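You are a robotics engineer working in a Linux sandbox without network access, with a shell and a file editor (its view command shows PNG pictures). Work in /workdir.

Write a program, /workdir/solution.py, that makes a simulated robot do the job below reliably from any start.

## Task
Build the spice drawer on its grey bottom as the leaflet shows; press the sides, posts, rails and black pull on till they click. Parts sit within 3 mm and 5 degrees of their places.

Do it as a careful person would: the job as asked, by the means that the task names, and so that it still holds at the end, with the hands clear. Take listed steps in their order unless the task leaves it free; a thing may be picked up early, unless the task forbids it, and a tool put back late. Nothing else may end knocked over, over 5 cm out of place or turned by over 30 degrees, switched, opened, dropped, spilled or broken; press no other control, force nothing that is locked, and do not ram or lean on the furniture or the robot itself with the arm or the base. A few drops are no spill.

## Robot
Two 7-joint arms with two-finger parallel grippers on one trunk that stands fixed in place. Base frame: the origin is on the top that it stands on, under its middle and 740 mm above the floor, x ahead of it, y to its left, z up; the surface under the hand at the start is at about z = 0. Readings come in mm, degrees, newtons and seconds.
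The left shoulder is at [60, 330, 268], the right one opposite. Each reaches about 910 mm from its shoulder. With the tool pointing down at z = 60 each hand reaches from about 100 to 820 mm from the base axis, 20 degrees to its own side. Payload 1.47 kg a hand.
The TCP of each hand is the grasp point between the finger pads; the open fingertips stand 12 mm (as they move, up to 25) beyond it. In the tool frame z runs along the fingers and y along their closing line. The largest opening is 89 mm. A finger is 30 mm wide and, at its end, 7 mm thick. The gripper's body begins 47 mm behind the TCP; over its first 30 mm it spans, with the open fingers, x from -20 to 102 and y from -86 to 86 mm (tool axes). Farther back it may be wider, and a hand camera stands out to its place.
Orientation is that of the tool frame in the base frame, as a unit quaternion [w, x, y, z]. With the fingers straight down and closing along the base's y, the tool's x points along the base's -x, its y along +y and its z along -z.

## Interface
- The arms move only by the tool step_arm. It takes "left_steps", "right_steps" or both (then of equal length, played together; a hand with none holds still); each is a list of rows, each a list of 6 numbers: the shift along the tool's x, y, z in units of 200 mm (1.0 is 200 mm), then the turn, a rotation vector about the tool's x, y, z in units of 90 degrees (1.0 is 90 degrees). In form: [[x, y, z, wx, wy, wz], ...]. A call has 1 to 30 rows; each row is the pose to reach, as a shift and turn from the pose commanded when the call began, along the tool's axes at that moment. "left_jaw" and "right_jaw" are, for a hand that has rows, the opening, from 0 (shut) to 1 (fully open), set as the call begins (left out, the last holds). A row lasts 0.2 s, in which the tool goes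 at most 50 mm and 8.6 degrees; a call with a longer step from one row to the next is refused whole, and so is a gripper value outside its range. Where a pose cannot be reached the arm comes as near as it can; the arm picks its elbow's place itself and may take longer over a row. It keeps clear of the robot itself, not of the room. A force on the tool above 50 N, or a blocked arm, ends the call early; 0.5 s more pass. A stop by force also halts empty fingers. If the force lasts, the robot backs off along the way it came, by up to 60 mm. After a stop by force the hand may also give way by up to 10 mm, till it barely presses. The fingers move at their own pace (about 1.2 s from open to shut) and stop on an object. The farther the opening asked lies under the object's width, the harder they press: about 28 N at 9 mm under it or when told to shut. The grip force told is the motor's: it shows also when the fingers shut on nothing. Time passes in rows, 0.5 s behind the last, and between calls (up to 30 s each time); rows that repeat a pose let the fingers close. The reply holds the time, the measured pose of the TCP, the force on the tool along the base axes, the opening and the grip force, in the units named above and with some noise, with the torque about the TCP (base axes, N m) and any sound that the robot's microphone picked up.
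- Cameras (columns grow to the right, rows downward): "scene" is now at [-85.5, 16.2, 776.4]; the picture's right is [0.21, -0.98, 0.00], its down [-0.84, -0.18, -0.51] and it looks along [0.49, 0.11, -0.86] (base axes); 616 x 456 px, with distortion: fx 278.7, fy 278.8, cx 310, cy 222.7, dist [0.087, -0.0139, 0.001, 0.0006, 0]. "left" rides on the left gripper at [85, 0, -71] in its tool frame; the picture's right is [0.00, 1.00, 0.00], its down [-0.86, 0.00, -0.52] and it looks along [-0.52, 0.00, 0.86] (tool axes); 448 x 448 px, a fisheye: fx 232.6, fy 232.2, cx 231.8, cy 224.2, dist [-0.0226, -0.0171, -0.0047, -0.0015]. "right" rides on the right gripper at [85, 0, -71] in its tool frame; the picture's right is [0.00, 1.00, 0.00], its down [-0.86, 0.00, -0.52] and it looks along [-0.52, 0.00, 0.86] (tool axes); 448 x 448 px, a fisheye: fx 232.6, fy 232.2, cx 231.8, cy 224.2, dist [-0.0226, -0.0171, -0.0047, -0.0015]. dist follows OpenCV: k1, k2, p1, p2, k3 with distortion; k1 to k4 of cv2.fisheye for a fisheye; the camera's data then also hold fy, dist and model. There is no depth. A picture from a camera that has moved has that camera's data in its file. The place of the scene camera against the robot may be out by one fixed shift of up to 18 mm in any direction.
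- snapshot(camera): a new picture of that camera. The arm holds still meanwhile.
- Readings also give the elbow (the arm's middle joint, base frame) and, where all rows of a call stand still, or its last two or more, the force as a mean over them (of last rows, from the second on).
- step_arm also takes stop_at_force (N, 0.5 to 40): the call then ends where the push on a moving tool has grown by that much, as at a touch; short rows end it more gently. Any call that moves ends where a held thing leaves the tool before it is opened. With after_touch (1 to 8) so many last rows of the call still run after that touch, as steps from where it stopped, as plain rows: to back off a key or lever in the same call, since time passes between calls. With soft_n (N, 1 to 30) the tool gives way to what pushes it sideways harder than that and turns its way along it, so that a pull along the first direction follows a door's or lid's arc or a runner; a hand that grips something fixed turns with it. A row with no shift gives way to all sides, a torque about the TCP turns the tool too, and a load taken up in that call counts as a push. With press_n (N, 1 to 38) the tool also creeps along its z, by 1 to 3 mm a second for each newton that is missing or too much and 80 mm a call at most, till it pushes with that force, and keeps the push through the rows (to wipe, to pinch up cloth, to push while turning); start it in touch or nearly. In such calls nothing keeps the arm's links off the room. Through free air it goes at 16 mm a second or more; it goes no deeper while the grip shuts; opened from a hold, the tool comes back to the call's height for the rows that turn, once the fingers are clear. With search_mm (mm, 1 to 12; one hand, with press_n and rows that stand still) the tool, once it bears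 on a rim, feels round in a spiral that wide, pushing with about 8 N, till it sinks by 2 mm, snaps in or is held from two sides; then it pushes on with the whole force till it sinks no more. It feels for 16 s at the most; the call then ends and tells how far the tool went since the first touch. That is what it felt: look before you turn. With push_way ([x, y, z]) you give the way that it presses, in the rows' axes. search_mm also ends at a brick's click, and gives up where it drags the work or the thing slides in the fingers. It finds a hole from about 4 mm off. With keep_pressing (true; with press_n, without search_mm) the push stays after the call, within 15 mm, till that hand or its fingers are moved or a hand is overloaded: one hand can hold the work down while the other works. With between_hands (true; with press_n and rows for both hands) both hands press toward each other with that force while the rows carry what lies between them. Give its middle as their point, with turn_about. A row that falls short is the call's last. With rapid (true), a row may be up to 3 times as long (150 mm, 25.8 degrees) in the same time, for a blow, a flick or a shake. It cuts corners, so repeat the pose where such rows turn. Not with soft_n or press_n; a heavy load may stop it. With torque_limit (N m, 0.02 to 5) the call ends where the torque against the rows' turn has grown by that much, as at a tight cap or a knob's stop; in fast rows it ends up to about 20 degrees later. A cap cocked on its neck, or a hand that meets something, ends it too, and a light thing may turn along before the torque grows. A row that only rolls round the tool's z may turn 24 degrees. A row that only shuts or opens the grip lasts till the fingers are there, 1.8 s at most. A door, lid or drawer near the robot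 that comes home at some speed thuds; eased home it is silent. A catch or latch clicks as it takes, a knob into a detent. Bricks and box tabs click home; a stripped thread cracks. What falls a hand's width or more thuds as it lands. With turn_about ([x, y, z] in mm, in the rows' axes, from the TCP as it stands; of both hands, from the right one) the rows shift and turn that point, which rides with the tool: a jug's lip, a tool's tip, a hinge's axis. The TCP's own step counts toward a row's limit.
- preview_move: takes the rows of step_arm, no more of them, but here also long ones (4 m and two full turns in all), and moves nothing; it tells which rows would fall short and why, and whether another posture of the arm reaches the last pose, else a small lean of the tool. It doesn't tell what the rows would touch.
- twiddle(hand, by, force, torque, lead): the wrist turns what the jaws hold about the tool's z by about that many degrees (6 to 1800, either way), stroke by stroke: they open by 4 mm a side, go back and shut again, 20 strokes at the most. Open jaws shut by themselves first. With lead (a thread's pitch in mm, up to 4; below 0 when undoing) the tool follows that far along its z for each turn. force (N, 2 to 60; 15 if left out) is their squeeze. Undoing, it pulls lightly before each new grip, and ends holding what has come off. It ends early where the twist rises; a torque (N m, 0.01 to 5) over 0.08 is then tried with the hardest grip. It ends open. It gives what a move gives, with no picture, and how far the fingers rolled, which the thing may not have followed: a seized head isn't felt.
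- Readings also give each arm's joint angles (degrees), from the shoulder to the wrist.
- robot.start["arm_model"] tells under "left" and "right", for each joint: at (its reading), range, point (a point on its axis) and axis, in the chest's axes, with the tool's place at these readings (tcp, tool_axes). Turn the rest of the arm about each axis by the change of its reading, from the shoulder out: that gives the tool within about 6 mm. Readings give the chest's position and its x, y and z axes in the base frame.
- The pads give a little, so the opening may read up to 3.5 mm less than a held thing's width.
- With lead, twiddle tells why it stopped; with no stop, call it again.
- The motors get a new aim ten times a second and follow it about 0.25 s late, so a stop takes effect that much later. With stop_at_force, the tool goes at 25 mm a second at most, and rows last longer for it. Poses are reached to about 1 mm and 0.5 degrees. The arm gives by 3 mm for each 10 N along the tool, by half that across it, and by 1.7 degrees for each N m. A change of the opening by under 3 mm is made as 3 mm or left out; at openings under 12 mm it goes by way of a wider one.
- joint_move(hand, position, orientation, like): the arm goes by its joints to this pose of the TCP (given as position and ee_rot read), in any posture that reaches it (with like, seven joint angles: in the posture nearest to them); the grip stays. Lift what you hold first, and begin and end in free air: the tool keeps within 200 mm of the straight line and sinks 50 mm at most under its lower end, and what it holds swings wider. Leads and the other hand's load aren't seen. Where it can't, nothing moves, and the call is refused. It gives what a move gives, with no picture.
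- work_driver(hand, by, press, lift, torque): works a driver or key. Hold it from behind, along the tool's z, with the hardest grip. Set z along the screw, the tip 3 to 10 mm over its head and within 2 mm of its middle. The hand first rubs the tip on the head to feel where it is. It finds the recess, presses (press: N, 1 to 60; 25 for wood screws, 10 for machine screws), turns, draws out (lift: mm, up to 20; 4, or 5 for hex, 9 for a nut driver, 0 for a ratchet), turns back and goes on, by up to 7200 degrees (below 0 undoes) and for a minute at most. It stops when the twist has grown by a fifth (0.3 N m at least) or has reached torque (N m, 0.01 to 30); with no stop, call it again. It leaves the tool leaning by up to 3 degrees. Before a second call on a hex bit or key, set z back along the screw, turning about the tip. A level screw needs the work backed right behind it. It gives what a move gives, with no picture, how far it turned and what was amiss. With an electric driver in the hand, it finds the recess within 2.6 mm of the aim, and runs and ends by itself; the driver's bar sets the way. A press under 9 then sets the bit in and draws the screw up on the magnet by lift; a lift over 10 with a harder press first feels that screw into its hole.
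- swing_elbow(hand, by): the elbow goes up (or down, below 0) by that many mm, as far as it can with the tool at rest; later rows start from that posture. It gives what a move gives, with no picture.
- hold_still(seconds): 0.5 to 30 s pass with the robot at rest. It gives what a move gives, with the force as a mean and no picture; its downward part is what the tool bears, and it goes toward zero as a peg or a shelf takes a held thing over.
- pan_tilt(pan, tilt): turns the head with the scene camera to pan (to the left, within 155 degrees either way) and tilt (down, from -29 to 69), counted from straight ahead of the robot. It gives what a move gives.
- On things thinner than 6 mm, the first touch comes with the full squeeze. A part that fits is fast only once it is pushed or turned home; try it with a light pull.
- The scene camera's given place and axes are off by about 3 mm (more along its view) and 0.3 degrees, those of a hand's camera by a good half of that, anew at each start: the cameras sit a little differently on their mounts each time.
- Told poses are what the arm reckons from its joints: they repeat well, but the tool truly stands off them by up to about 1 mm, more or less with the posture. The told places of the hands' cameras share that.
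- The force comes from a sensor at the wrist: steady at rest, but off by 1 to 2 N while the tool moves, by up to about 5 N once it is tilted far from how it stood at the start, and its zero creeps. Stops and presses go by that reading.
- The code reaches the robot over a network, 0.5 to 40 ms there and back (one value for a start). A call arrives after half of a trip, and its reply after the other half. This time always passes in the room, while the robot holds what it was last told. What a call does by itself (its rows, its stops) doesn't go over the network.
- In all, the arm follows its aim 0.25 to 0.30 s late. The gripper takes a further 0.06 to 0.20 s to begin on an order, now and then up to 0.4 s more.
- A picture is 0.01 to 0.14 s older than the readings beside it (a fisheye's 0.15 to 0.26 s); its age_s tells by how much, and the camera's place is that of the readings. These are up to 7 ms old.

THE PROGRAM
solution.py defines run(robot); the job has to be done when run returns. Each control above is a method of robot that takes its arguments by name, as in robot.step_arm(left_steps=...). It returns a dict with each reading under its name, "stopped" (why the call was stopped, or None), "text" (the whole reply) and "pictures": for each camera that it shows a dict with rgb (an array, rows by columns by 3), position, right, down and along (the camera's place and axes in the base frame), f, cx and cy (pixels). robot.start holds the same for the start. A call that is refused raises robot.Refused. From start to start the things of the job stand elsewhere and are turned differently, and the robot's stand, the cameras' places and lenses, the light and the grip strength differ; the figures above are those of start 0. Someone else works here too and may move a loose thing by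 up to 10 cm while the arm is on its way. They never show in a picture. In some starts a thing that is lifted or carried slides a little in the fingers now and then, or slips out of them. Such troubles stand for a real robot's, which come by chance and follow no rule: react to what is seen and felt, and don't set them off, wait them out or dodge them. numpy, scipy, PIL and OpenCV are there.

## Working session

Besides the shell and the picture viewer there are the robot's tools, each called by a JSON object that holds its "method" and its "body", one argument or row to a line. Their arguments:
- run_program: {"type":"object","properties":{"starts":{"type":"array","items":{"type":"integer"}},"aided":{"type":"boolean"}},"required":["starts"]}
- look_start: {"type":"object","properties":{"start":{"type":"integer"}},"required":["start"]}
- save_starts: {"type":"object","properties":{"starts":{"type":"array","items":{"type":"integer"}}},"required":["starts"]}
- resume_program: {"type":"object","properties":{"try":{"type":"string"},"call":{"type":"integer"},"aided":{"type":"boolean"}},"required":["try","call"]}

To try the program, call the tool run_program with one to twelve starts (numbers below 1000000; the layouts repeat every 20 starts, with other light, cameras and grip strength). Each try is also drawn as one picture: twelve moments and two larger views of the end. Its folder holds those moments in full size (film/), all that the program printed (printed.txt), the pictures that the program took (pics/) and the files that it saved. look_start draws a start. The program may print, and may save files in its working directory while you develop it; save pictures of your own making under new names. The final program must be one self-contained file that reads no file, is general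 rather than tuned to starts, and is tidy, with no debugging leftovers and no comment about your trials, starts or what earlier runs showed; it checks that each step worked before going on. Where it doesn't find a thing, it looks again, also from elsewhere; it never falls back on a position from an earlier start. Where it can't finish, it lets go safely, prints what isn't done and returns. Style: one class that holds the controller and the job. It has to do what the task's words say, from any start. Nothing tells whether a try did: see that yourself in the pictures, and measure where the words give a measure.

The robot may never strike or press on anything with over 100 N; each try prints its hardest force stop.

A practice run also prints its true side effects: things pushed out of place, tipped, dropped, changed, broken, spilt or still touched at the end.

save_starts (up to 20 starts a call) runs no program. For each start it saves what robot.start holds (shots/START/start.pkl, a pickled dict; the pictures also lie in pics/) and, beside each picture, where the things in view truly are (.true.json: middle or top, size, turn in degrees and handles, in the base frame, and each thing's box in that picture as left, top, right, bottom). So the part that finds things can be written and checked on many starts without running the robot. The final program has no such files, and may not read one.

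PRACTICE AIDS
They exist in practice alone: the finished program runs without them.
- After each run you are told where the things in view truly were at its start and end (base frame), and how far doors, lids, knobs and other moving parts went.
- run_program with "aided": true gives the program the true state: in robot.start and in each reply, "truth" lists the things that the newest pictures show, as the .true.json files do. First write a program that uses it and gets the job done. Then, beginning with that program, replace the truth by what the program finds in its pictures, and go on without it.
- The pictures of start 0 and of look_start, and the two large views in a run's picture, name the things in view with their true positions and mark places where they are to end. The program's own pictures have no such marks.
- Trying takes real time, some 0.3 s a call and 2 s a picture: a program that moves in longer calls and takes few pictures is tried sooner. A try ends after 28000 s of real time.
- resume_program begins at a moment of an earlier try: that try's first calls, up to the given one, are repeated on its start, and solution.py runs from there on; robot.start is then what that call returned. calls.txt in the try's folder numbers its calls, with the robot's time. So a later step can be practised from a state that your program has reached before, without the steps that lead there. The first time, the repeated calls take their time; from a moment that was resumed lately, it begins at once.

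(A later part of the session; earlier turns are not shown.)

```bash
cd /workdir; sed -n 330,640p dev/sol.py
```

```text
    maps = [free * sureness(0.6 * norm(dx * math.sin(a) - dy * math.cos(a), axis=-1), flat) for a in np.arange(12) * np.pi / 12]
    found = []
    for yaw in yaws:
        turn = turned(T, yaw)[:3, :3]
        total = 0
        for points in strokes @ turn.T:
            way = points[-1] - points[0]
            i, j = np.rint(points[3, :2] / cell).astype(int) + outer - inner
            total = total + maps[round(math.atan2(way[1], way[0]) * 12 / np.pi) % 12][i:i + 2 * inner + 1, j:j + 2 * inner + 1]
        for i, j in np.argwhere((total == cv2.dilate(total, np.ones((5, 5)))) & (total > 0.8 * total.max())):
            found.append((total[i, j], pose((i - inner) * cell, (j - inner) * cell) @ turned(T, yaw)))
    return [T for _, T in sorted(found, key=lambda item: -item[0])[:8]]


class Relief:
    """The heights of the known things on the table, in cells of 2 mm."""

    def __init__(self, solids):
        x, y = np.mgrid[0:700:2, -700:900:2]
        heights = np.float32(200 - cast(np.stack([x, y, 0 * x + 200], -1), np.array([0, 0, -1]), solids))
        self.maps = {grown: (cv2.dilate if grown > 0 else cv2.erode)(heights, np.ones((abs(grown) + 1,) * 2))
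                     for grown in (-2, 0, 2, 4, 40)}

    def clearance(self, points, grown):
        """How high the lowest of the points is over the things, with these grown sideways by so much."""
        i, j = np.rint(points[..., 0] / 2).astype(int), np.rint(points[..., 1] / 2 + 350).astype(int)
        return (points[..., 2] - self.maps[grown][i.clip(0, 349), j.clip(0, 799)]).min(-1)


def mark_edges(view, solids, blind=()):
    """Gives the view the depth of the known solids, the edges that they do not explain, by direction, and where it is not grey."""
    eye, size = view.eye[:3, 3], len(view.image)
    flat = (np.mgrid[:size, :size].T - view.centre) / view.focal
    bent, angles = norm(flat, axis=-1) + 1e-9, np.linspace(0, 1.3, 99)
    angle = np.interp(bent, angles * np.polyval(view.lens, angles ** 2), angles)
    rays = np.dstack([flat * (np.sin(angle) / bent)[..., None], np.cos(angle)]) @ view.eye[:3, :3].T
    depth = np.float32(np.minimum(cast(eye, rays, solids), 999))
    free = in_sight(view, eye + 200 * rays, []) & (cast(eye, rays, blind) > depth)
    view.known = cv2.dilate(np.float32(np.abs(cv2.Laplacian(depth, -1)) > 0.002 * depth), np.ones((2, 2)))
    dx, dy = (cv2.Sobel(view.image, -1, a, 1 - a) for a in (1, 0))
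    thin = (cv2.Canny(np.int16(dx), np.int16(dy), 14, 14, L2gradient=True) > 0) & free & (view.known == 0)
    weight = thin * sureness(np.hypot(norm(dx, axis=-1), norm(dy, axis=-1)) / 8, view.image)
    turn = np.arctan2(2 * (dx * dy).sum(-1), (dx * dx - dy * dy).sum(-1))
    view.edges = [np.float16(weight * np.exp(-5 * (1 + np.cos(turn - k * np.pi / 6)))) for k in range(12)]
    view.depth = depth * free
    view.tinted = np.clip(5 * np.log((view.image[..., :2].max(-1) + 12) / (view.image[..., 2] + 12)) - 0.5, 0, 1)


def pixels(view, points):
    """The rows and columns at which the points appear in a marked view, and which of them nothing known hides."""
    u, v = np.moveaxis(np.rint(project(view, points)).astype(int).clip(0, len(view.depth) - 1), -1, 0)
    return v, u, norm(points - view.eye[:3, 3], axis=-1) < view.depth[v, u] + 4


def lookalikes(form, T):
    """The poses in which the part's bulk fills the same room as at T."""
    flips = [pose(roll=roll, yaw=yaw) for roll in range(0, 360, 90 if form is RAIL else 180) for yaw in (0, 180)]
    return np.array([T @ form.core @ flip @ inv(form.core) for flip in flips])


class Search:
    """Finds a part that lies anyhow in several views, by trying poses and shaking the best of them."""

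    CHANCE = 0.3

    def __init__(self, form, views, rng, relief=None):
        self.form, self.views, self.rng, self.relief = form, views, rng, relief
        self.maps = []

    def blur(self, width):
        def soft(image):
            return cv2.GaussianBlur(np.float32(image), (0, 0), width)

        self.maps = [np.float16(np.minimum([2.5 * width * soft(edges) for edges in view.edges], 1) - self.CHANCE * (1 - soft(view.known)))
                     for view in self.views]

    def evidence(self, T, every=1):
        """For each pose: how many more of the part's edge points show than would by chance, and how many are in sight."""
        form = self.form
        points, ways, radii, weights = (a[::every] for a in (form.points, form.ways, form.radii, form.weights))
        axis, way = moved(T, points), ways @ np.swapaxes(T[:, :3, :3], 1, 2)
        total = count = 0
        for view, edges in zip(self.views, self.maps):
            eye = view.eye[:3, 3]
            aside = np.cross(way, axis - eye)
            P = axis + aside * (radii / norm(aside, axis=-1))[..., None]
            along = project(view, P + way) - project(view, P)
            v, u, seen = pixels(view, P)
            hits = edges[np.rint(np.arctan2(along[..., 1], along[..., 0]) * 12 / np.pi).astype(int) % 12, v, u]
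            if form is not POST:
                seen &= cast(points, (eye - axis) @ T[:, :3, :3], [(np.eye(4), form.boxes)], 0.5) > 1
            score = (seen * np.where(weights > 0, hits, np.maximum(hits, 0))) @ weights
            count = count + seen @ np.maximum(weights, 0)
            if form.grey:
                v, u, seen = pixels(view, moved(T @ form.core, INSIDE * form.half))
                score -= 0.8 * np.abs(score) * (seen * view.tinted[v, u]).sum(1) / (seen.sum(1) + 1)
            total = total + score
        return total * every, count * every

    def merit(self, T, width):
        """The evidence, less for poses that float over the relief or sink into it."""
        every = min(int(width * 1.4), len(self.form.points) // 24) | 1
        score = np.concatenate([self.evidence(some, every)[0] for some in np.array_split(T, 1 + len(T) // 2000)])
        if self.relief:
            hull = moved(T, self.form.hull)
            off = np.maximum(-self.relief.clearance(hull, -2), self.relief.clearance(hull, 4))
            score -= 0.1 * np.abs(score) * np.clip(off - 2 - width, 0, 9)
        return score

    def shake(self, T, stages):
        """Improves the poses, in stages of (blur, poses kept, rounds); returns them best first, with their scores."""
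        core, half = self.form.core, self.form.half
        scale = np.r_[2.5, 1, 1, 57 / half[1:].max(), 57 / half[0], 57 / half[0]]
        for width, keep, rounds in stages:
            self.blur(width)
            score = self.merit(T, width)
            best = np.argsort(-score)[:keep]
            T, score = T[best], score[best]
            for _ in range(rounds):
                tries = np.tile(T, (1 + 1500 // len(T), 1, 1))
                steps = self.rng.normal(size=(len(tries), 6)) * scale * width * self.rng.uniform(0, 1.6, (len(tries), 1))
                steps *= self.rng.random(steps.shape) < 0.6
                tries = tries @ core @ poses(steps[:, :3], steps[:, 3:]) @ inv(core)
                tries, scores = np.r_[T, tries], np.r_[score, self.merit(tries, width)]
                best = scores.reshape(-1, len(T)).argmax(0) * len(T) + np.arange(len(T))
                T, score = tries[best], scores[best]
        return T[np.argsort(-score)], np.sort(score)[::-1]

    def near(self, guesses, heading, stages=()):
        """The best pose near the guesses or their lookalikes, and the share of the part's edges that show.

        Where the pictures cannot tell, the part is taken to point along the heading.
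        """
        T = np.concatenate([lookalikes(self.form, guess) for guess in guesses])
        T, score = self.shake(T, [(width, len(T), 10) for width in (*stages, 1.5, 1)])
        best = T[(score + 0.02 * np.abs(score) * (T[:, :3, 0] @ heading)).argmax()]
        total, count = self.evidence(best[None])
        return Record(pose=best, share=total[0] / (count[0] + 10) + self.CHANCE)

    def about(self, spots, heading):
        """Like near, for a part that rests on the relief somewhere about the spots."""
        count, rng = 40000, self.rng
        anyhow = rng.uniform(-1, 1, (count, 3)) * (180, min(85, 2700 / self.form.half[0]), 180)
        square = rng.integers(0, 4, (count, 3)) * (90, 0, 90) + rng.normal(size=(count, 3)) * (0, 0, 15)
        T = poses(rng.choice(spots, count) + rng.normal(size=(count, 3)) * (60, 70, 0),
                  np.where(rng.random((count, 3)) < (0.4, 0.3, 0.4), anyhow, square)) @ inv(self.form.core)
        T[:, 2, 3] -= np.concatenate([self.relief.clearance(moved(some, self.form.hull), -2) for some in np.array_split(T, 20)])
        return self.near(self.shake(T, ((6, 2000, 6), (4, 700, 6), (2.5, 150, 8), (1.5, 30, 8)))[0][:4], heading)


def fingertips(opening):
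    """How far the fingertips stand beyond the TCP."""
    return FINGERTIPS - 12.5 * (opening / FULL_OPENING) ** 2


def awkwardness(hand, T, openings, relief):
    """The cost of tool poses at these openings: for running into things, for leaning and for folding the arm too tightly."""
    points = [moved(T, BODY)]
    for opening, side in itertools.product(openings, (1, -1)):
        points.append(moved(T, (FINGER + np.c_[0 * opening, opening / 2, fingertips(opening)][:, None]) * (1, side, 1)))
    points = np.concatenate(points, 1)
    cost = sum(weight * np.clip(-relief.clearance(points, grown), 0, most) for grown, weight, most in ((0, 3, 30), (2, 1, 4), (4, 0.5, 4)))
    cost += np.degrees(np.arccos(-T[:, 2, 2].clip(-1, 1))) ** 2 / 250
    cost += np.maximum(0, 232 - norm((T[:, :3, 3] - WRIST * T[:, :3, 2])[:, :2] - SHOULDER[hand], axis=1))
    return cost + 999 * ((openings[0] > FULL_OPENING) | (T[:, 2, 2] > -0.47) | (T[:, 0, 0] < -0.5))


def plan_grasp(part, place, relief, missed, rng, by_ends=False):
    """The best of many random grasps across a part that lies at that place.

    A good one keeps clear of other things, goes deep, is square to the part, near its middle and upright,
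    and is not one that has missed before. A post is taken by one end, to leave the other free, or by both ends.
    """
    form, count = part.shape, 6000
    core, half, rod = form.core, form.half, form is POST and not by_ends
    if form is FRONT and place[2, 1] < -0.6:
        core, half = pose(0, -18, -67), np.array([120, 9, 28])
    elif by_ends:
        core, half = pose(z=-20, roll=90, yaw=math.degrees(math.atan2(-place[2, 0], place[2, 1]))), np.array([30, 20, 5])

    def sometimes(limit):
        return rng.uniform(-limit, limit, count) * (rng.random(count) < 0.6)

    face, flip, lean = rng.integers(0, 2 if by_ends else 4, count) * (1 + by_ends), rng.integers(0, 2, count), np.abs(sometimes(22))
    skew, offset = (rng.uniform(-45, 45, count), rng.uniform(13, 17, count)) if rod else (sometimes(35), sometimes(0.4 * half[0]))
    slant = np.radians(np.abs(skew)) * (not rod)
    across, along = half[1 + face % 2], half[2 - face % 2]
    near = np.minimum(along, 8)
    width, spare, depth = 2 * (across * np.cos(slant) + near * np.sin(slant)), rng.uniform(4, 22, count), rng.uniform(3, 22, count)
    beyond = depth + across * np.sin(slant) - near * np.cos(slant) - fingertips(2 * across)
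    X, Y, Z = np.eye(3)[:, None]
    pivot = core @ poses(0, 90 * face[:, None] * X) @ poses((near - along)[:, None] * Z, 180 * flip[:, None] * Z)
    square = poses(offset[:, None] * X, -lean[:, None] * Y) @ poses(beyond[:, None] * Z, np.zeros((count, 3)))
    T = place @ pivot @ poses(0, skew[:, None] * X) @ square
    cost = awkwardness(part.hand, T, (width + spare, 2 * across + 2), relief)
    cost += 16 * np.exp((5 * (form is POST) - depth) / 5) + 12 * np.exp(-spare / 6) + 10 * slant + lean / 8 + flip
    cost += np.abs(offset) * (0.05 + form.half.prod() / 4e5)
    cost += sum(8 * np.exp(-norm(T[:, :3, 3] - M[:3, 3], axis=1) / 15 - norm(T[:, :3, :3] - M[:3, :3], axis=(1, 2))) for M in missed)
    best = cost.argmin()
    return Record(pose=T[best], opening=(width + spare)[best], width=2 * across[best], depth=depth[best], lean=lean[best],
                  slant=slant[best], grip=pivot[best] @ square[best], cost=cost[best], by_ends=by_ends)


def plan_drag(part, place, relief, rng):
    """The best shift by which to drag a part to where it can be gripped, and the tool's pose with its tips on the part."""
    hull, over = moved(place, part.shape.hull), (place @ part.shape.core)[:3, 3] + (0, 0, 99)
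    shifts = [shift for shift in rng.uniform(-1, 1, (24, 3)) * (20, 40, 0)
              if relief.clearance(hull + np.linspace(0, shift, 9)[:, None], -2).min() > relief.clearance(hull, -2) - 3] or [np.zeros(3)]
    costs = [plan_grasp(part, pose(*shift) @ place, relief, [], rng).cost + norm(shift) / 10 for shift in shifts]
    shift = shifts[np.argmin(costs)]
    top = over - (0, 0, cast(over[None], np.array([[0, 0, -1]]), [(place, part.shape.boxes)])[0])
    T = poses(top, rng.uniform(-1, 1, (2000, 3)) * (40, 20, 90)) @ DOWN @ pose(z=-FINGERTIPS)
    cost = sum(awkwardness(part.hand, pose(*share * shift[:2], 3) @ T, [np.zeros(1)], relief) for share in (0, 1))
    return Record(pose=T[cost.argmin()], shift=shift, cost=min(costs) + cost.min() / 4)


class DrawerBuilder:
    """Drives the two arms and builds the drawer. A step that cannot be done raises RuntimeError."""

    def __init__(self, robot):
        self.robot = robot
        self.reply = robot.start
        self.aim = {}
        self.mount = {hand: np.eye(4) for hand in SIGN}
        self.sightings = {hand: [] for hand in SIGN}
        self.parts = leaflet()
        self.drawer = {}
        self.held = None
        self.rest = dict.fromkeys(SIGN, 0)
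        self.heard = []
        self.rng = np.random.default_rng(0)

    # Moving

    def tool(self, hand):
        T = pose(*self.reply[f'{hand}_position'])
        T[:3, :3] = Rotation.from_quat(np.roll(self.reply[f'{hand}_ee_rot'], -1)).as_matrix()
        return T

    def settle(self, hand):
        """With the tool at rest in free air: takes its aim to be where it is, but for half of a small miss."""
        miss = figures(inv(self.aim[hand]) @ self.tool(hand))
        self.aim[hand] = self.aim[hand] @ pose(*miss - miss.clip(-USUAL_MISS, USUAL_MISS) / 2)

    def load(self, hand):
        """Force and torque on the tool, less what they were at rest."""
        force = self.reply.get(f'{hand}_mean force', self.reply[f'{hand}_force'])
        return np.r_[force, self.reply[f'{hand}_torque']] - self.rest[hand]

    def tare(self, hand):
        self.rest[hand] = self.rest[hand] + self.load(hand)

    def take(self, reply):
        self.reply = reply
        self.heard += re.findall('snap|pop', str(reply.get('heard', '')))

    def joints(self):
        """How many joints are closed: they snap as they close and pop as they spring open."""
        return self.heard.count('snap') - self.heard.count('pop')

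    def play(self, paths, jaws=None, **options):
        """Takes each hand along its poses; tells whether the way was gone to its end."""
        length = max(map(len, paths.values()))
        for start in range(0, length, 30):
            call = {f'{hand}_jaw': min(1.0, opening / FULL_OPENING) for hand, opening in (jaws or {}).items()}
            for hand, path in paths.items():
                rows = (path + path[-1:] * length)[start:min(start + 30, length)]
                steps = [inv(self.aim[hand]) @ T for T in rows]
                call[f'{hand}_steps'] = [np.r_[T[:3, 3] / 200, Rotation.from_matrix(T[:3, :3]).as_rotvec(degrees=True) / 90].tolist()
                                         for T in steps]
                self.aim[hand] = rows[-1]
            self.take(self.robot.step_arm(**call, **options))
            if self.reply['stopped']:
                self.aim.update({hand: self.tool(hand) for hand in paths})
                return False
        return 'out of reach' not in self.reply['text']

    def route(self, hand, *goals, step=49.0, hold=0):
        ends = (self.aim[hand],) + goals
        return [T for A, B in zip(ends, goals) for T in line(A, B, step)] + [ends[-1]] * hold

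    def go(self, hand, *goals, step=49.0, hold=0, **options):
        return self.play({hand: self.route(hand, *goals, step=step, hold=hold)}, **options)

    def set_jaw(self, hand, opening):
        self.go(hand, hold=1, jaws={hand: opening})

    def unwind(self, hand, T):
        """Brings the arm to T in its plain posture, elbow up."""
        way = T[:2, 3] - SHOULDER[hand]
        azimuth = math.degrees(math.atan2(-SIGN[hand] * way[1], way[0]))
        roll = azimuth + SIGN[hand] * math.degrees(math.atan2(T[1, 0], T[0, 0]))
        self.swing(hand, T, [azimuth, -25, 0, 140, 0, 65, math.remainder(roll, 360)])

    def swing(self, hand, T, posture):
        self.take(self.robot.joint_move(hand=hand, position=T[:3, 3].tolist(), like=posture,
                                        orientation=np.roll(Rotation.from_matrix(T[:3, :3]).as_quat(), 1).tolist()))
        self.aim[hand] = self.tool(hand) if self.reply['stopped'] else T

    def parking(self, hand):
        middle = self.drawer[hand][1, 3] if self.drawer else 0
        return pose(340, SIGN[hand] * max(420, SIGN[hand] * middle + 380), 280) @ DOWN

    def rise(self, hand, height):
        self.go(hand, at_height(self.aim[hand], max(height, self.aim[hand][2, 3])))

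    def way_home(self, hand):
        return self.route(hand, at_height(self.aim[hand], max(TRAVEL_HEIGHT, self.aim[hand][2, 3])), self.parking(hand))

    def straighten(self, hand):
        """Undoes the twist that the upper arm gathers as it works."""
```

```bash
cd /workdir; sed -n 640,980p dev/sol.py
```

```text
        """Undoes the twist that the upper arm gathers as it works."""
        if abs(self.reply[f'{hand}_joint angles'][2]) > 45:
            self.play({hand: self.way_home(hand)})
            self.unwind(hand, self.parking(hand))

    def travel(self, hand, T, opening=None, height=TRAVEL_HEIGHT):
        """Goes up to height, over and down to T, while the other hand gets out of the way."""
        other = OTHER[hand]
        if abs(self.aim[other][1, 3] - T[1, 3]) < 250 or self.aim[other][2, 3] < 100:
            self.play({other: self.way_home(other)})
        over = at_height(T, max(height, T[2, 3]))
        paths = {hand: self.route(hand, at_height(self.aim[hand], max(height, self.aim[hand][2, 3])), over, T, hold=2)}
        if norm(self.aim[other][:3, 3] - self.parking(other)[:3, 3]) > 30:
            paths[other] = self.way_home(other)
        if not self.play(paths, None if opening is None else {hand: opening}):
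            if self.held and not self.holding(self.held):
                return
            self.unwind(hand, raised(over, 50))
            if not self.go(hand, T, hold=2):
                raise RuntimeError(f'the {hand} hand cannot get to its place')
        self.settle(hand)

    # Seeing

    def look(self, hand):
        picture = self.robot.snapshot(camera=hand)['pictures'][hand]
        eye = pose(*picture['position'])
        eye[:3, :3] = Rotation.from_matrix(np.transpose([picture[k] for k in ('right', 'down', 'along')])).as_matrix()
        return Record(hand=hand, image=cv2.GaussianBlur(np.float32(picture['rgb']), (0, 0), 0.6), told=eye, eye=eye @ self.mount[hand],
                      focal=np.array([picture['f'], picture['fy']]), centre=np.array([picture['cx'], picture['cy']]),
                      lens=np.r_[picture['dist'][::-1], 1], tool=self.tool(hand), fingers=self.fingers(hand))

    def fingers(self, hand):
        """The hand's fingers, as a solid."""
        pad = self.reply[f'{hand}_width'] / 2
        boxes = [(-x, x, side * (pad + 0.3), side * y, z0, z1) for side in (1, -1)
                 for x, y, z0, z1 in ((17, pad + 10, -40, 26), (19, pad + 19, -47, 8), (21, 86, -60, -22))]
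        return self.tool(hand), np.sort(np.reshape(boxes, (-1, 3, 2)))

    def solids(self, hand, but=None):
        """Where the parts are, as far as they can hide something."""
        def place(part):
            if part is self.held:
                return self.tool(hand) @ inv(part.grip)
            return self.drawer[hand] @ part.seat if part.done else part.place

        return [(place(part), part.shape.boxes) for part in self.parts if part is not but]

    def find_bottom(self):
        for hand, x, y in (('left', 330, 100), ('right', 330, -130), ('left', 330, 330), ('left', 440, 60), ('right', 330, -360)):
            self.travel(hand, pose(x, y, 270) @ DOWN, FULL_OPENING)
            view = self.look(hand)
            fits = [fit(view, BOTTOM.strokes, T, (5, 5, 0, 0, 0, 2), (8, 8, 4, 0.3, 0.3, 3), [])
                    for T in sweep(view, BOTTOM, pose(x + 20, y, BOTTOM_TOP), 240, range(-30, 31, 3), 3.0)]
            best = max(fits, key=lambda f: f.score)
            if best.score > 0.82 and len(best.strokes) > 0.6 * len(BOTTOM.strokes):
                self.drawer = dict.fromkeys(SIGN, at_height(levelled(best.pose), BOTTOM_TOP))
                return
        raise RuntimeError('the grey bottom is not to be seen')

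    def calibrate(self, hand):
        """Finds how the camera sits on the hand, by looking at the bottom from two heights and both ways round.

        The arms do not quite agree on where things are, so each keeps its own place of the drawer.
        """
        drawer = self.drawer[hand]
        self.travel(hand, drawer @ pose(z=200) @ DOWN, FULL_OPENING)
        views = [self.look(hand)]
        low = drawer @ pose(z=120) @ DOWN
        for yaw in (-90, 90):
            self.go(hand, low, turned(low, yaw), hold=2)
            views.append(self.look(hand))
        self.go(hand, low)
        for reach in (7, 0):
            fits = [fit(view, BOTTOM.strokes, drawer, (reach, reach, reach / 2, 0, 0, 0), (5, 5, 4, 0.3, 0.3, 1), []) for view in views]
            self.sightings[hand] = [(view, f, drawer, False) for view, f in zip(views, fits) if f.score > 0.5]
            if len(self.sightings[hand]) < len(views):
                raise RuntimeError(f'the {hand} camera does not make out the bottom')
            drawer = drawer @ self.solve_mount(hand)
        self.drawer[hand] = drawer

    def solve_mount(self, hand):
        """Sets the camera's mount to what explains its sightings best; returns the bottom's shift that goes with it."""
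        def misses(x):
            errors = [x[:6] * [0.3, 0.3, 0.3, 8, 8, 8], x[9:]]
            for view, f, T, in_hand in self.sightings[hand]:
                T = T @ (pose(x[9], 0, x[10]) if in_hand else pose(x[6], x[7], yaw=x[8]))
                uv = project(view, moved(T, f.strokes[:, 3]), view.told @ pose(*x[:6]))
                errors.append(((uv - f.seen) * f.normal).sum(1) * np.sqrt(f.trust))
            return np.concatenate(errors)

        x = least_squares(misses, np.zeros(11), loss='soft_l1').x
        self.mount[hand] = pose(*x[:6])
        for view, *_ in self.sightings[hand]:
            view.eye = view.told @ self.mount[hand]
        return pose(x[6], x[7], yaw=x[8])

    def built(self, names=('',)):
        """The edges of the bottom and of the parts that are in, as far as their names match."""
        pieces = [('bottom', BOTTOM.strokes)] + [(p.name, moved(p.seat, p.shape.strokes)) for p in self.parts if p.done]
        return np.concatenate([strokes for name, strokes in pieces if any(n in name for n in names)])

    def see_drawer(self, view, part):
        """Measures the drawer anew, and most closely the parts that the given one goes into."""
        solids = self.solids(view.hand)
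        whole = fit(view, self.built(), self.drawer[view.hand], (3, 3, 0, 0, 0, 0.6), (2, 2, 0.6, 0.05, 0.05, 0.4), solids)
        if whole.score < 0.5:
            return None
        self.drawer[view.hand] = at_height(levelled(whole.pose), BOTTOM_TOP)
        close = fit(view, self.built(part.guides), whole.pose, [0] * 6, (0.4, 0.4, 0.1, 0, 0, 0.08), solids)
        return levelled((close if close.score > 0.5 else whole).pose @ part.seat)

    def calibrate_on(self, part):
        """A part between the pads shows where they are in the picture, which the bottom alone cannot."""
        view = self.look(part.hand)
        T = view.tool @ inv(part.grip)
        f = fit(view, part.shape.strokes, T, (2, 1.5, 0, 0, 0, 0), (1.5, 0.7, 0.3, 0, 0.1, 0.2), [(T, part.shape.boxes)])
        if f.score > 0.6:
            self.sightings[view.hand].append((view, f, T, True))
            self.solve_mount(view.hand)

    def locate(self, part):
        """Looks for a part in its rack, from a second side if need be; tells whether it is there."""
        fits, spin = [], part.shape is not POST
        for x, z, yaw in ((0 if spin else -60, 70, 8), (-25, 95, -12)):
            self.travel(part.hand, turned(pose(x, 0, z) @ part.home @ part.grip, yaw), part.width + 16)
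            view = self.look(part.hand)
            fits.append(fit(view, part.shape.strokes, part.home, (5, 3, 0, 0, 0, spin), (3, 2, 0.5, 0, 0, spin),
                            self.solids(part.hand, part) + [(part.home, part.shape.boxes)]))
            if fits[-1].score > 0.6:
                break
        best = max(fits, key=lambda f: f.score)
        if best.score > 0.45:
            part.home = part.place = levelled(best.pose)
        return best.score > 0.45

    # Handling

    def seat(self, part):
        return self.drawer[part.hand] @ part.seat

    def choose_grip(self, part):
        """The tool's pose on the part: upright, or leaning where the arm would else be folded too tightly."""
        def room(T):
            return norm((T[:3, 3] - WRIST * T[:3, 2])[:2] - SHOULDER[part.hand])

        grips = [pose(part.grasp[0], 0, part.grasp[1] + 0.26 * abs(lean), pitch=lean) @ DOWN for lean in (0, 8, -8, 15, -15)]
        return max(grips, key=lambda G: min(228, room(part.home @ G), room(self.seat(part) @ G)))

    def grip(self, part, place):
        """Brings the open fingers over the part at that place and shuts them; tells whether they have got it."""
        hand, T = part.hand, place @ part.grip
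        if self.go(hand, T, step=5, stop_at_force=8):
            self.set_jaw(hand, 0)
        if not self.holding(part):
            self.set_jaw(hand, part.width + 16)
            self.go(hand, raised(T, 40))
            return False
        slip = figures(inv(place) @ pose(*self.tool(hand)[:3, 3] - T[:3, 3]) @ place)
        self.held, part.grip = part, pose(slip[0], 0, slip[2]) @ part.grip
        return True

    def pick(self, part):
        """Takes the part out of its rack."""
        hand = part.hand
        self.straighten(hand)
        part.grip = self.choose_grip(part)
        if not self.locate(part):
            return False
        self.go(hand, raised(part.home @ part.grip, 27))
        if not self.grip(part, part.home):
            return False
        self.go(hand, raised(self.aim[hand], 16), step=8)
        if len(self.sightings[hand]) == 3 and self.holding(part):
            self.calibrate_on(part)
        return True

    def holding(self, part):
        return (2 if part.shape is POST else part.width - 2.5) < self.reply[f'{part.hand}_width'] < part.width + 2.5

    def safe_height(self, part):
        """The height at which the hand carries the part well clear of everything."""
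        tops = [p.place[2, 3] for p in self.parts if p.done]
        return max(tops + [BOTTOM_TOP + 56]) + 35 - part.shape.boxes[:, 2].min() + part.grip[2, 3]

    def present(self, part, height):
        """Carries the part over its seat at that height and looks; returns the seat, or None if the part has slipped out."""
        hand = part.hand
        aside = 20 if part.seat[1, 3] < -100 or part.shape is FRONT else -20
        for shift, rise, yaw in ((aside, 26, 6), (-aside / 2, 45, -8), (aside, 80, 12)):
            rise += part.gates[0].height + 8 * (part.shape is FRONT)
            self.travel(hand, turned(raised(self.seat(part) @ pose(y=shift) @ part.grip, rise), yaw), height=height)
            height = 0
            if not self.holding(part):
                return None
            seat = self.see_drawer(self.look(hand), part)
            if seat is not None:
                return seat
        raise RuntimeError('the drawer is not to be made out')

    def feel(self, part, seat, gate, ends):
        """Puts the two ends of the part's leading edge at these offsets from the gate; returns the forces on them."""
        hand = part.hand
        _, yaw, rise = np.degrees((ends[1] - ends[0]) / (2 * gate.half))
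        edge = seat @ pose(*ends.mean(0) + (0, 0, gate.height + gate.edge), pitch=-rise, yaw=yaw)
        self.go(hand, edge @ pose(z=-gate.edge) @ part.grip)
        load = self.load(hand)
        torque = (1000 * load[3:] + np.cross(self.aim[hand][:3, 3] - edge[:3, 3], load[:3])) @ edge[:3, :3]
        return load[:3] @ edge[:3, :3] / 2 + np.outer((-1, 1), (0, torque[2], -torque[1])) / (2 * gate.half)

    def note_bearing(self, part, seat, gate, x):
        """The part bears on the gate's rim at x. If it seems to be elsewhere, it has turned or slid in the pads."""
        point = moved(inv(seat) @ self.tool(part.hand) @ inv(part.grip), np.array([x, 0, gate.edge]))
        lever = x - part.grip[0, 3]
        share = (gate.height + gate.edge - point[2]) / (lever ** 2 + 50 ** 2)
        part.grip = part.grip @ pose(z=PAD_MIDDLE + share * 50 ** 2, pitch=-math.degrees(share * lever)) @ pose(z=-PAD_MIDDLE)

    def lower(self, part, seat, gate, ends, lead, creep=0):
        """Takes the lead ends 5 mm into the gate, rubbing them about on its rim for as long as they bear.

        The part gives way to what guides it. With each rub it also creeps endwise, till it meets a wall.
        """
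        give = np.array([0.25, 0.2 + gate.half / 300, 0.15 + gate.half / 200])
        start, rubs, step = ends.mean(0), iter(gate.rubs), 2.2
        ends[lead, 1:] = start[1], -1.1
        while True:
            forces = self.feel(part, seat, gate, ends)
            _, across, up = forces[lead].sum(0)
            ends[:, 0] += give[0] * forces[:, 0].sum()
            ends[:, 1] += give[1] * (forces[:, 1] - forces[:, 1].clip(-0.25, 0.25))
            if up > max(0.7 / give[2], abs(across)):
                rub = next(rubs, None)
                if rub is None:
                    return False
                self.note_bearing(part, seat, gate, np.clip(forces[lead, 2] @ ENDS[lead] / up, -1, 1) * gate.half)
                ends[:, 0] = start[0] + rub[0] if rub[0] else np.clip(ends[:, 0] + creep, -3, 3)
                ends[lead, 1:], step = (start[1] + rub[1], -1.1), 1.1
            elif ends[lead[0], 2] > -4.5:
                ends[lead, 2] -= step
            else:
                return True

    def feel_through(self, part, seat, gate, first):
        """Works the part past a gate; returns the seat as it was felt, or None if the way in was not found.

        Between two walls, the first end goes in short of its wall and is then slid toward it to make room for the other.
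        """
        outward = ENDS[first]
        ends = np.array([[-outward * gate.short, 0, 6.0]] * 2)
        if not self.lower(part, seat, gate, ends, [first] if gate.short else [0, 1]):
            return None
        if gate.short:
            ends[:, 0] = outward * 0.1
            if not self.lower(part, seat, gate, ends, [1 - first], outward * 0.45):
                return None
            ends[:, 0] -= np.clip(ends[:, 0], *sorted((0, outward * 0.5)))
        return seat @ pose(*ends.mean(0)[:2], yaw=math.degrees(ENDS @ ends[:, 1] / (2 * gate.half)))

    def peck(self, part, seat, gate):
        """Presses the part down here and there till its chamfers find their way in; returns the seat as it was felt."""
        hand = part.hand
        for rub in gate.rubs:
            T = seat @ pose(*rub, gate.height) @ part.grip
            self.go(hand, raised(self.aim[hand], max(0, T[2, 3] + 1.5 - self.aim[hand][2, 3])), raised(T, 1.5))
            if norm(self.load(hand)[:3]) > 4 or not self.holding(part):
                break
            if self.press(hand, T, 10, reach=0.75 * gate.height) < -0.62 * gate.height:
                return pose(*(self.tool(hand) - seat @ part.grip)[:2, 3]) @ seat
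        return None

    def sound(self, part, rim):
        """Lowers the part step by step to just over a rim. If it has slid down in the pads, it touches early."""
        hand, T = part.hand, rim @ part.grip
        self.go(hand, raised(T, 21))
        self.go(hand, hold=1)
        self.settle(hand)
        self.tare(hand)
        for height in np.linspace(18, 3, 7):
            self.go(hand, raised(T, height))
            force = self.load(hand)[2]
            if force > 0.9:
                slid = self.tool(hand)[2, 3] - T[2, 3] + 0.2 * force
                part.grip = raised(part.grip, slid)
                self.go(hand, raised(T, slid + 4), hold=1)
                break
        self.settle(hand)
        self.tare(hand)

    def insert(self, part, seat, first):
        """Brings the part down to just over its seat; returns the seat as it was felt, or None if it does not go."""
        self.sound(part, seat @ pose(-3 * ENDS[first], 2.5 * (part.shape is FRONT), part.gates[0].height))
        if part.clicks:
            return self.peck(part, seat, part.gates[0])
        for gate, below in zip(part.gates, [g.height for g in part.gates[1:]] + [0]):
            seat = self.feel_through(part, seat, gate, first) if self.holding(part) else None
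            if seat is None or not self.go(part.hand, raised(seat @ part.grip, below + 2.5), step=5, stop_at_force=7):
                return None
        return seat

    def press(self, hand, T, limit, reach=16, slant=SLANTS[0], listen=False):
        """Presses down at T, harder and harder; returns the height over T that the tool got to, and ends pressing lightly.

        It stops at the force limit, at the reach, when the grip slips, or, if it listens, at a snap.
        The arm gives outward as it presses, so it is aimed inward by as much.
        """
        inward = SHOULDER[hand] - T[:2, 3]
        inward = inward * 0.19 / norm(inward) + slant / 6.7
        trim, force, depth, since = np.zeros(2), 0.0, -0.5, len(self.heard)
        while force < limit - 1 and (depth < reach or force > 3) and depth < reach + limit / 1.9 + 4:
            more = min(4 + force, 7, limit - force)
            depth += more / 1.9
            if not self.go(hand, pose(*inward * (force + more * min(1, 0.3 + force / 3)) + trim, -depth) @ T, step=1.9):
                break
            load = self.load(hand)
            slipping = force > 12 and load[2] < force + 0.2 * more - 0.5
            trim, force = trim + 0.08 * (load[:2] + slant * load[2]), max(load[2], 0.0)
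            if slipping or listen and self.heard[since:][-1:] == ['snap']:
                break
        height = self.tool(hand)[2, 3]
        if force > 5:
            self.go(hand, pose(*inward * 4 + trim / 2) @ at_height(T, height - 2), step=4)
        return height - T[2, 3]

    def push_home(self, part, force):
        """Presses a part on with the shut fingertips, which take more force than the grip does; tells whether it snapped.

        For as long as it springs open again, it is pressed at other spots and slants.
        """
        hand, since = part.hand, len(self.heard)
        lean = pose(*-part.grip[:3, 3]) @ part.grip
        tips = pose(z=FINGERTIPS + 15 * abs(lean[2, 0]) + 5) @ lean
        covered = any(p.done and p.shape is RAIL and p.guides == (part.name,) for p in self.parts)
        spots = [x for x in part.clicks if x > 120 or not covered]
        for x, slant in itertools.islice(zip(itertools.cycle(spots), itertools.cycle(SLANTS)), 8):
            T = part.place @ pose(x, 7 if part.shape is PULL else 0) @ tips
            near, latest = norm((self.aim[hand] - T)[:2, 3]) < 10, len(self.heard)
            self.travel(hand, raised(T, 4), 0, height=0 if near else BOTTOM_TOP + 135)
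            self.tare(hand)
            self.press(hand, T, force, slant=slant, listen=True)
            self.go(hand, raised(T, 6), hold=2)
            if self.heard[latest:][-1:] != ['pop'] or part.shape is RAIL or part.shape is PULL:
```

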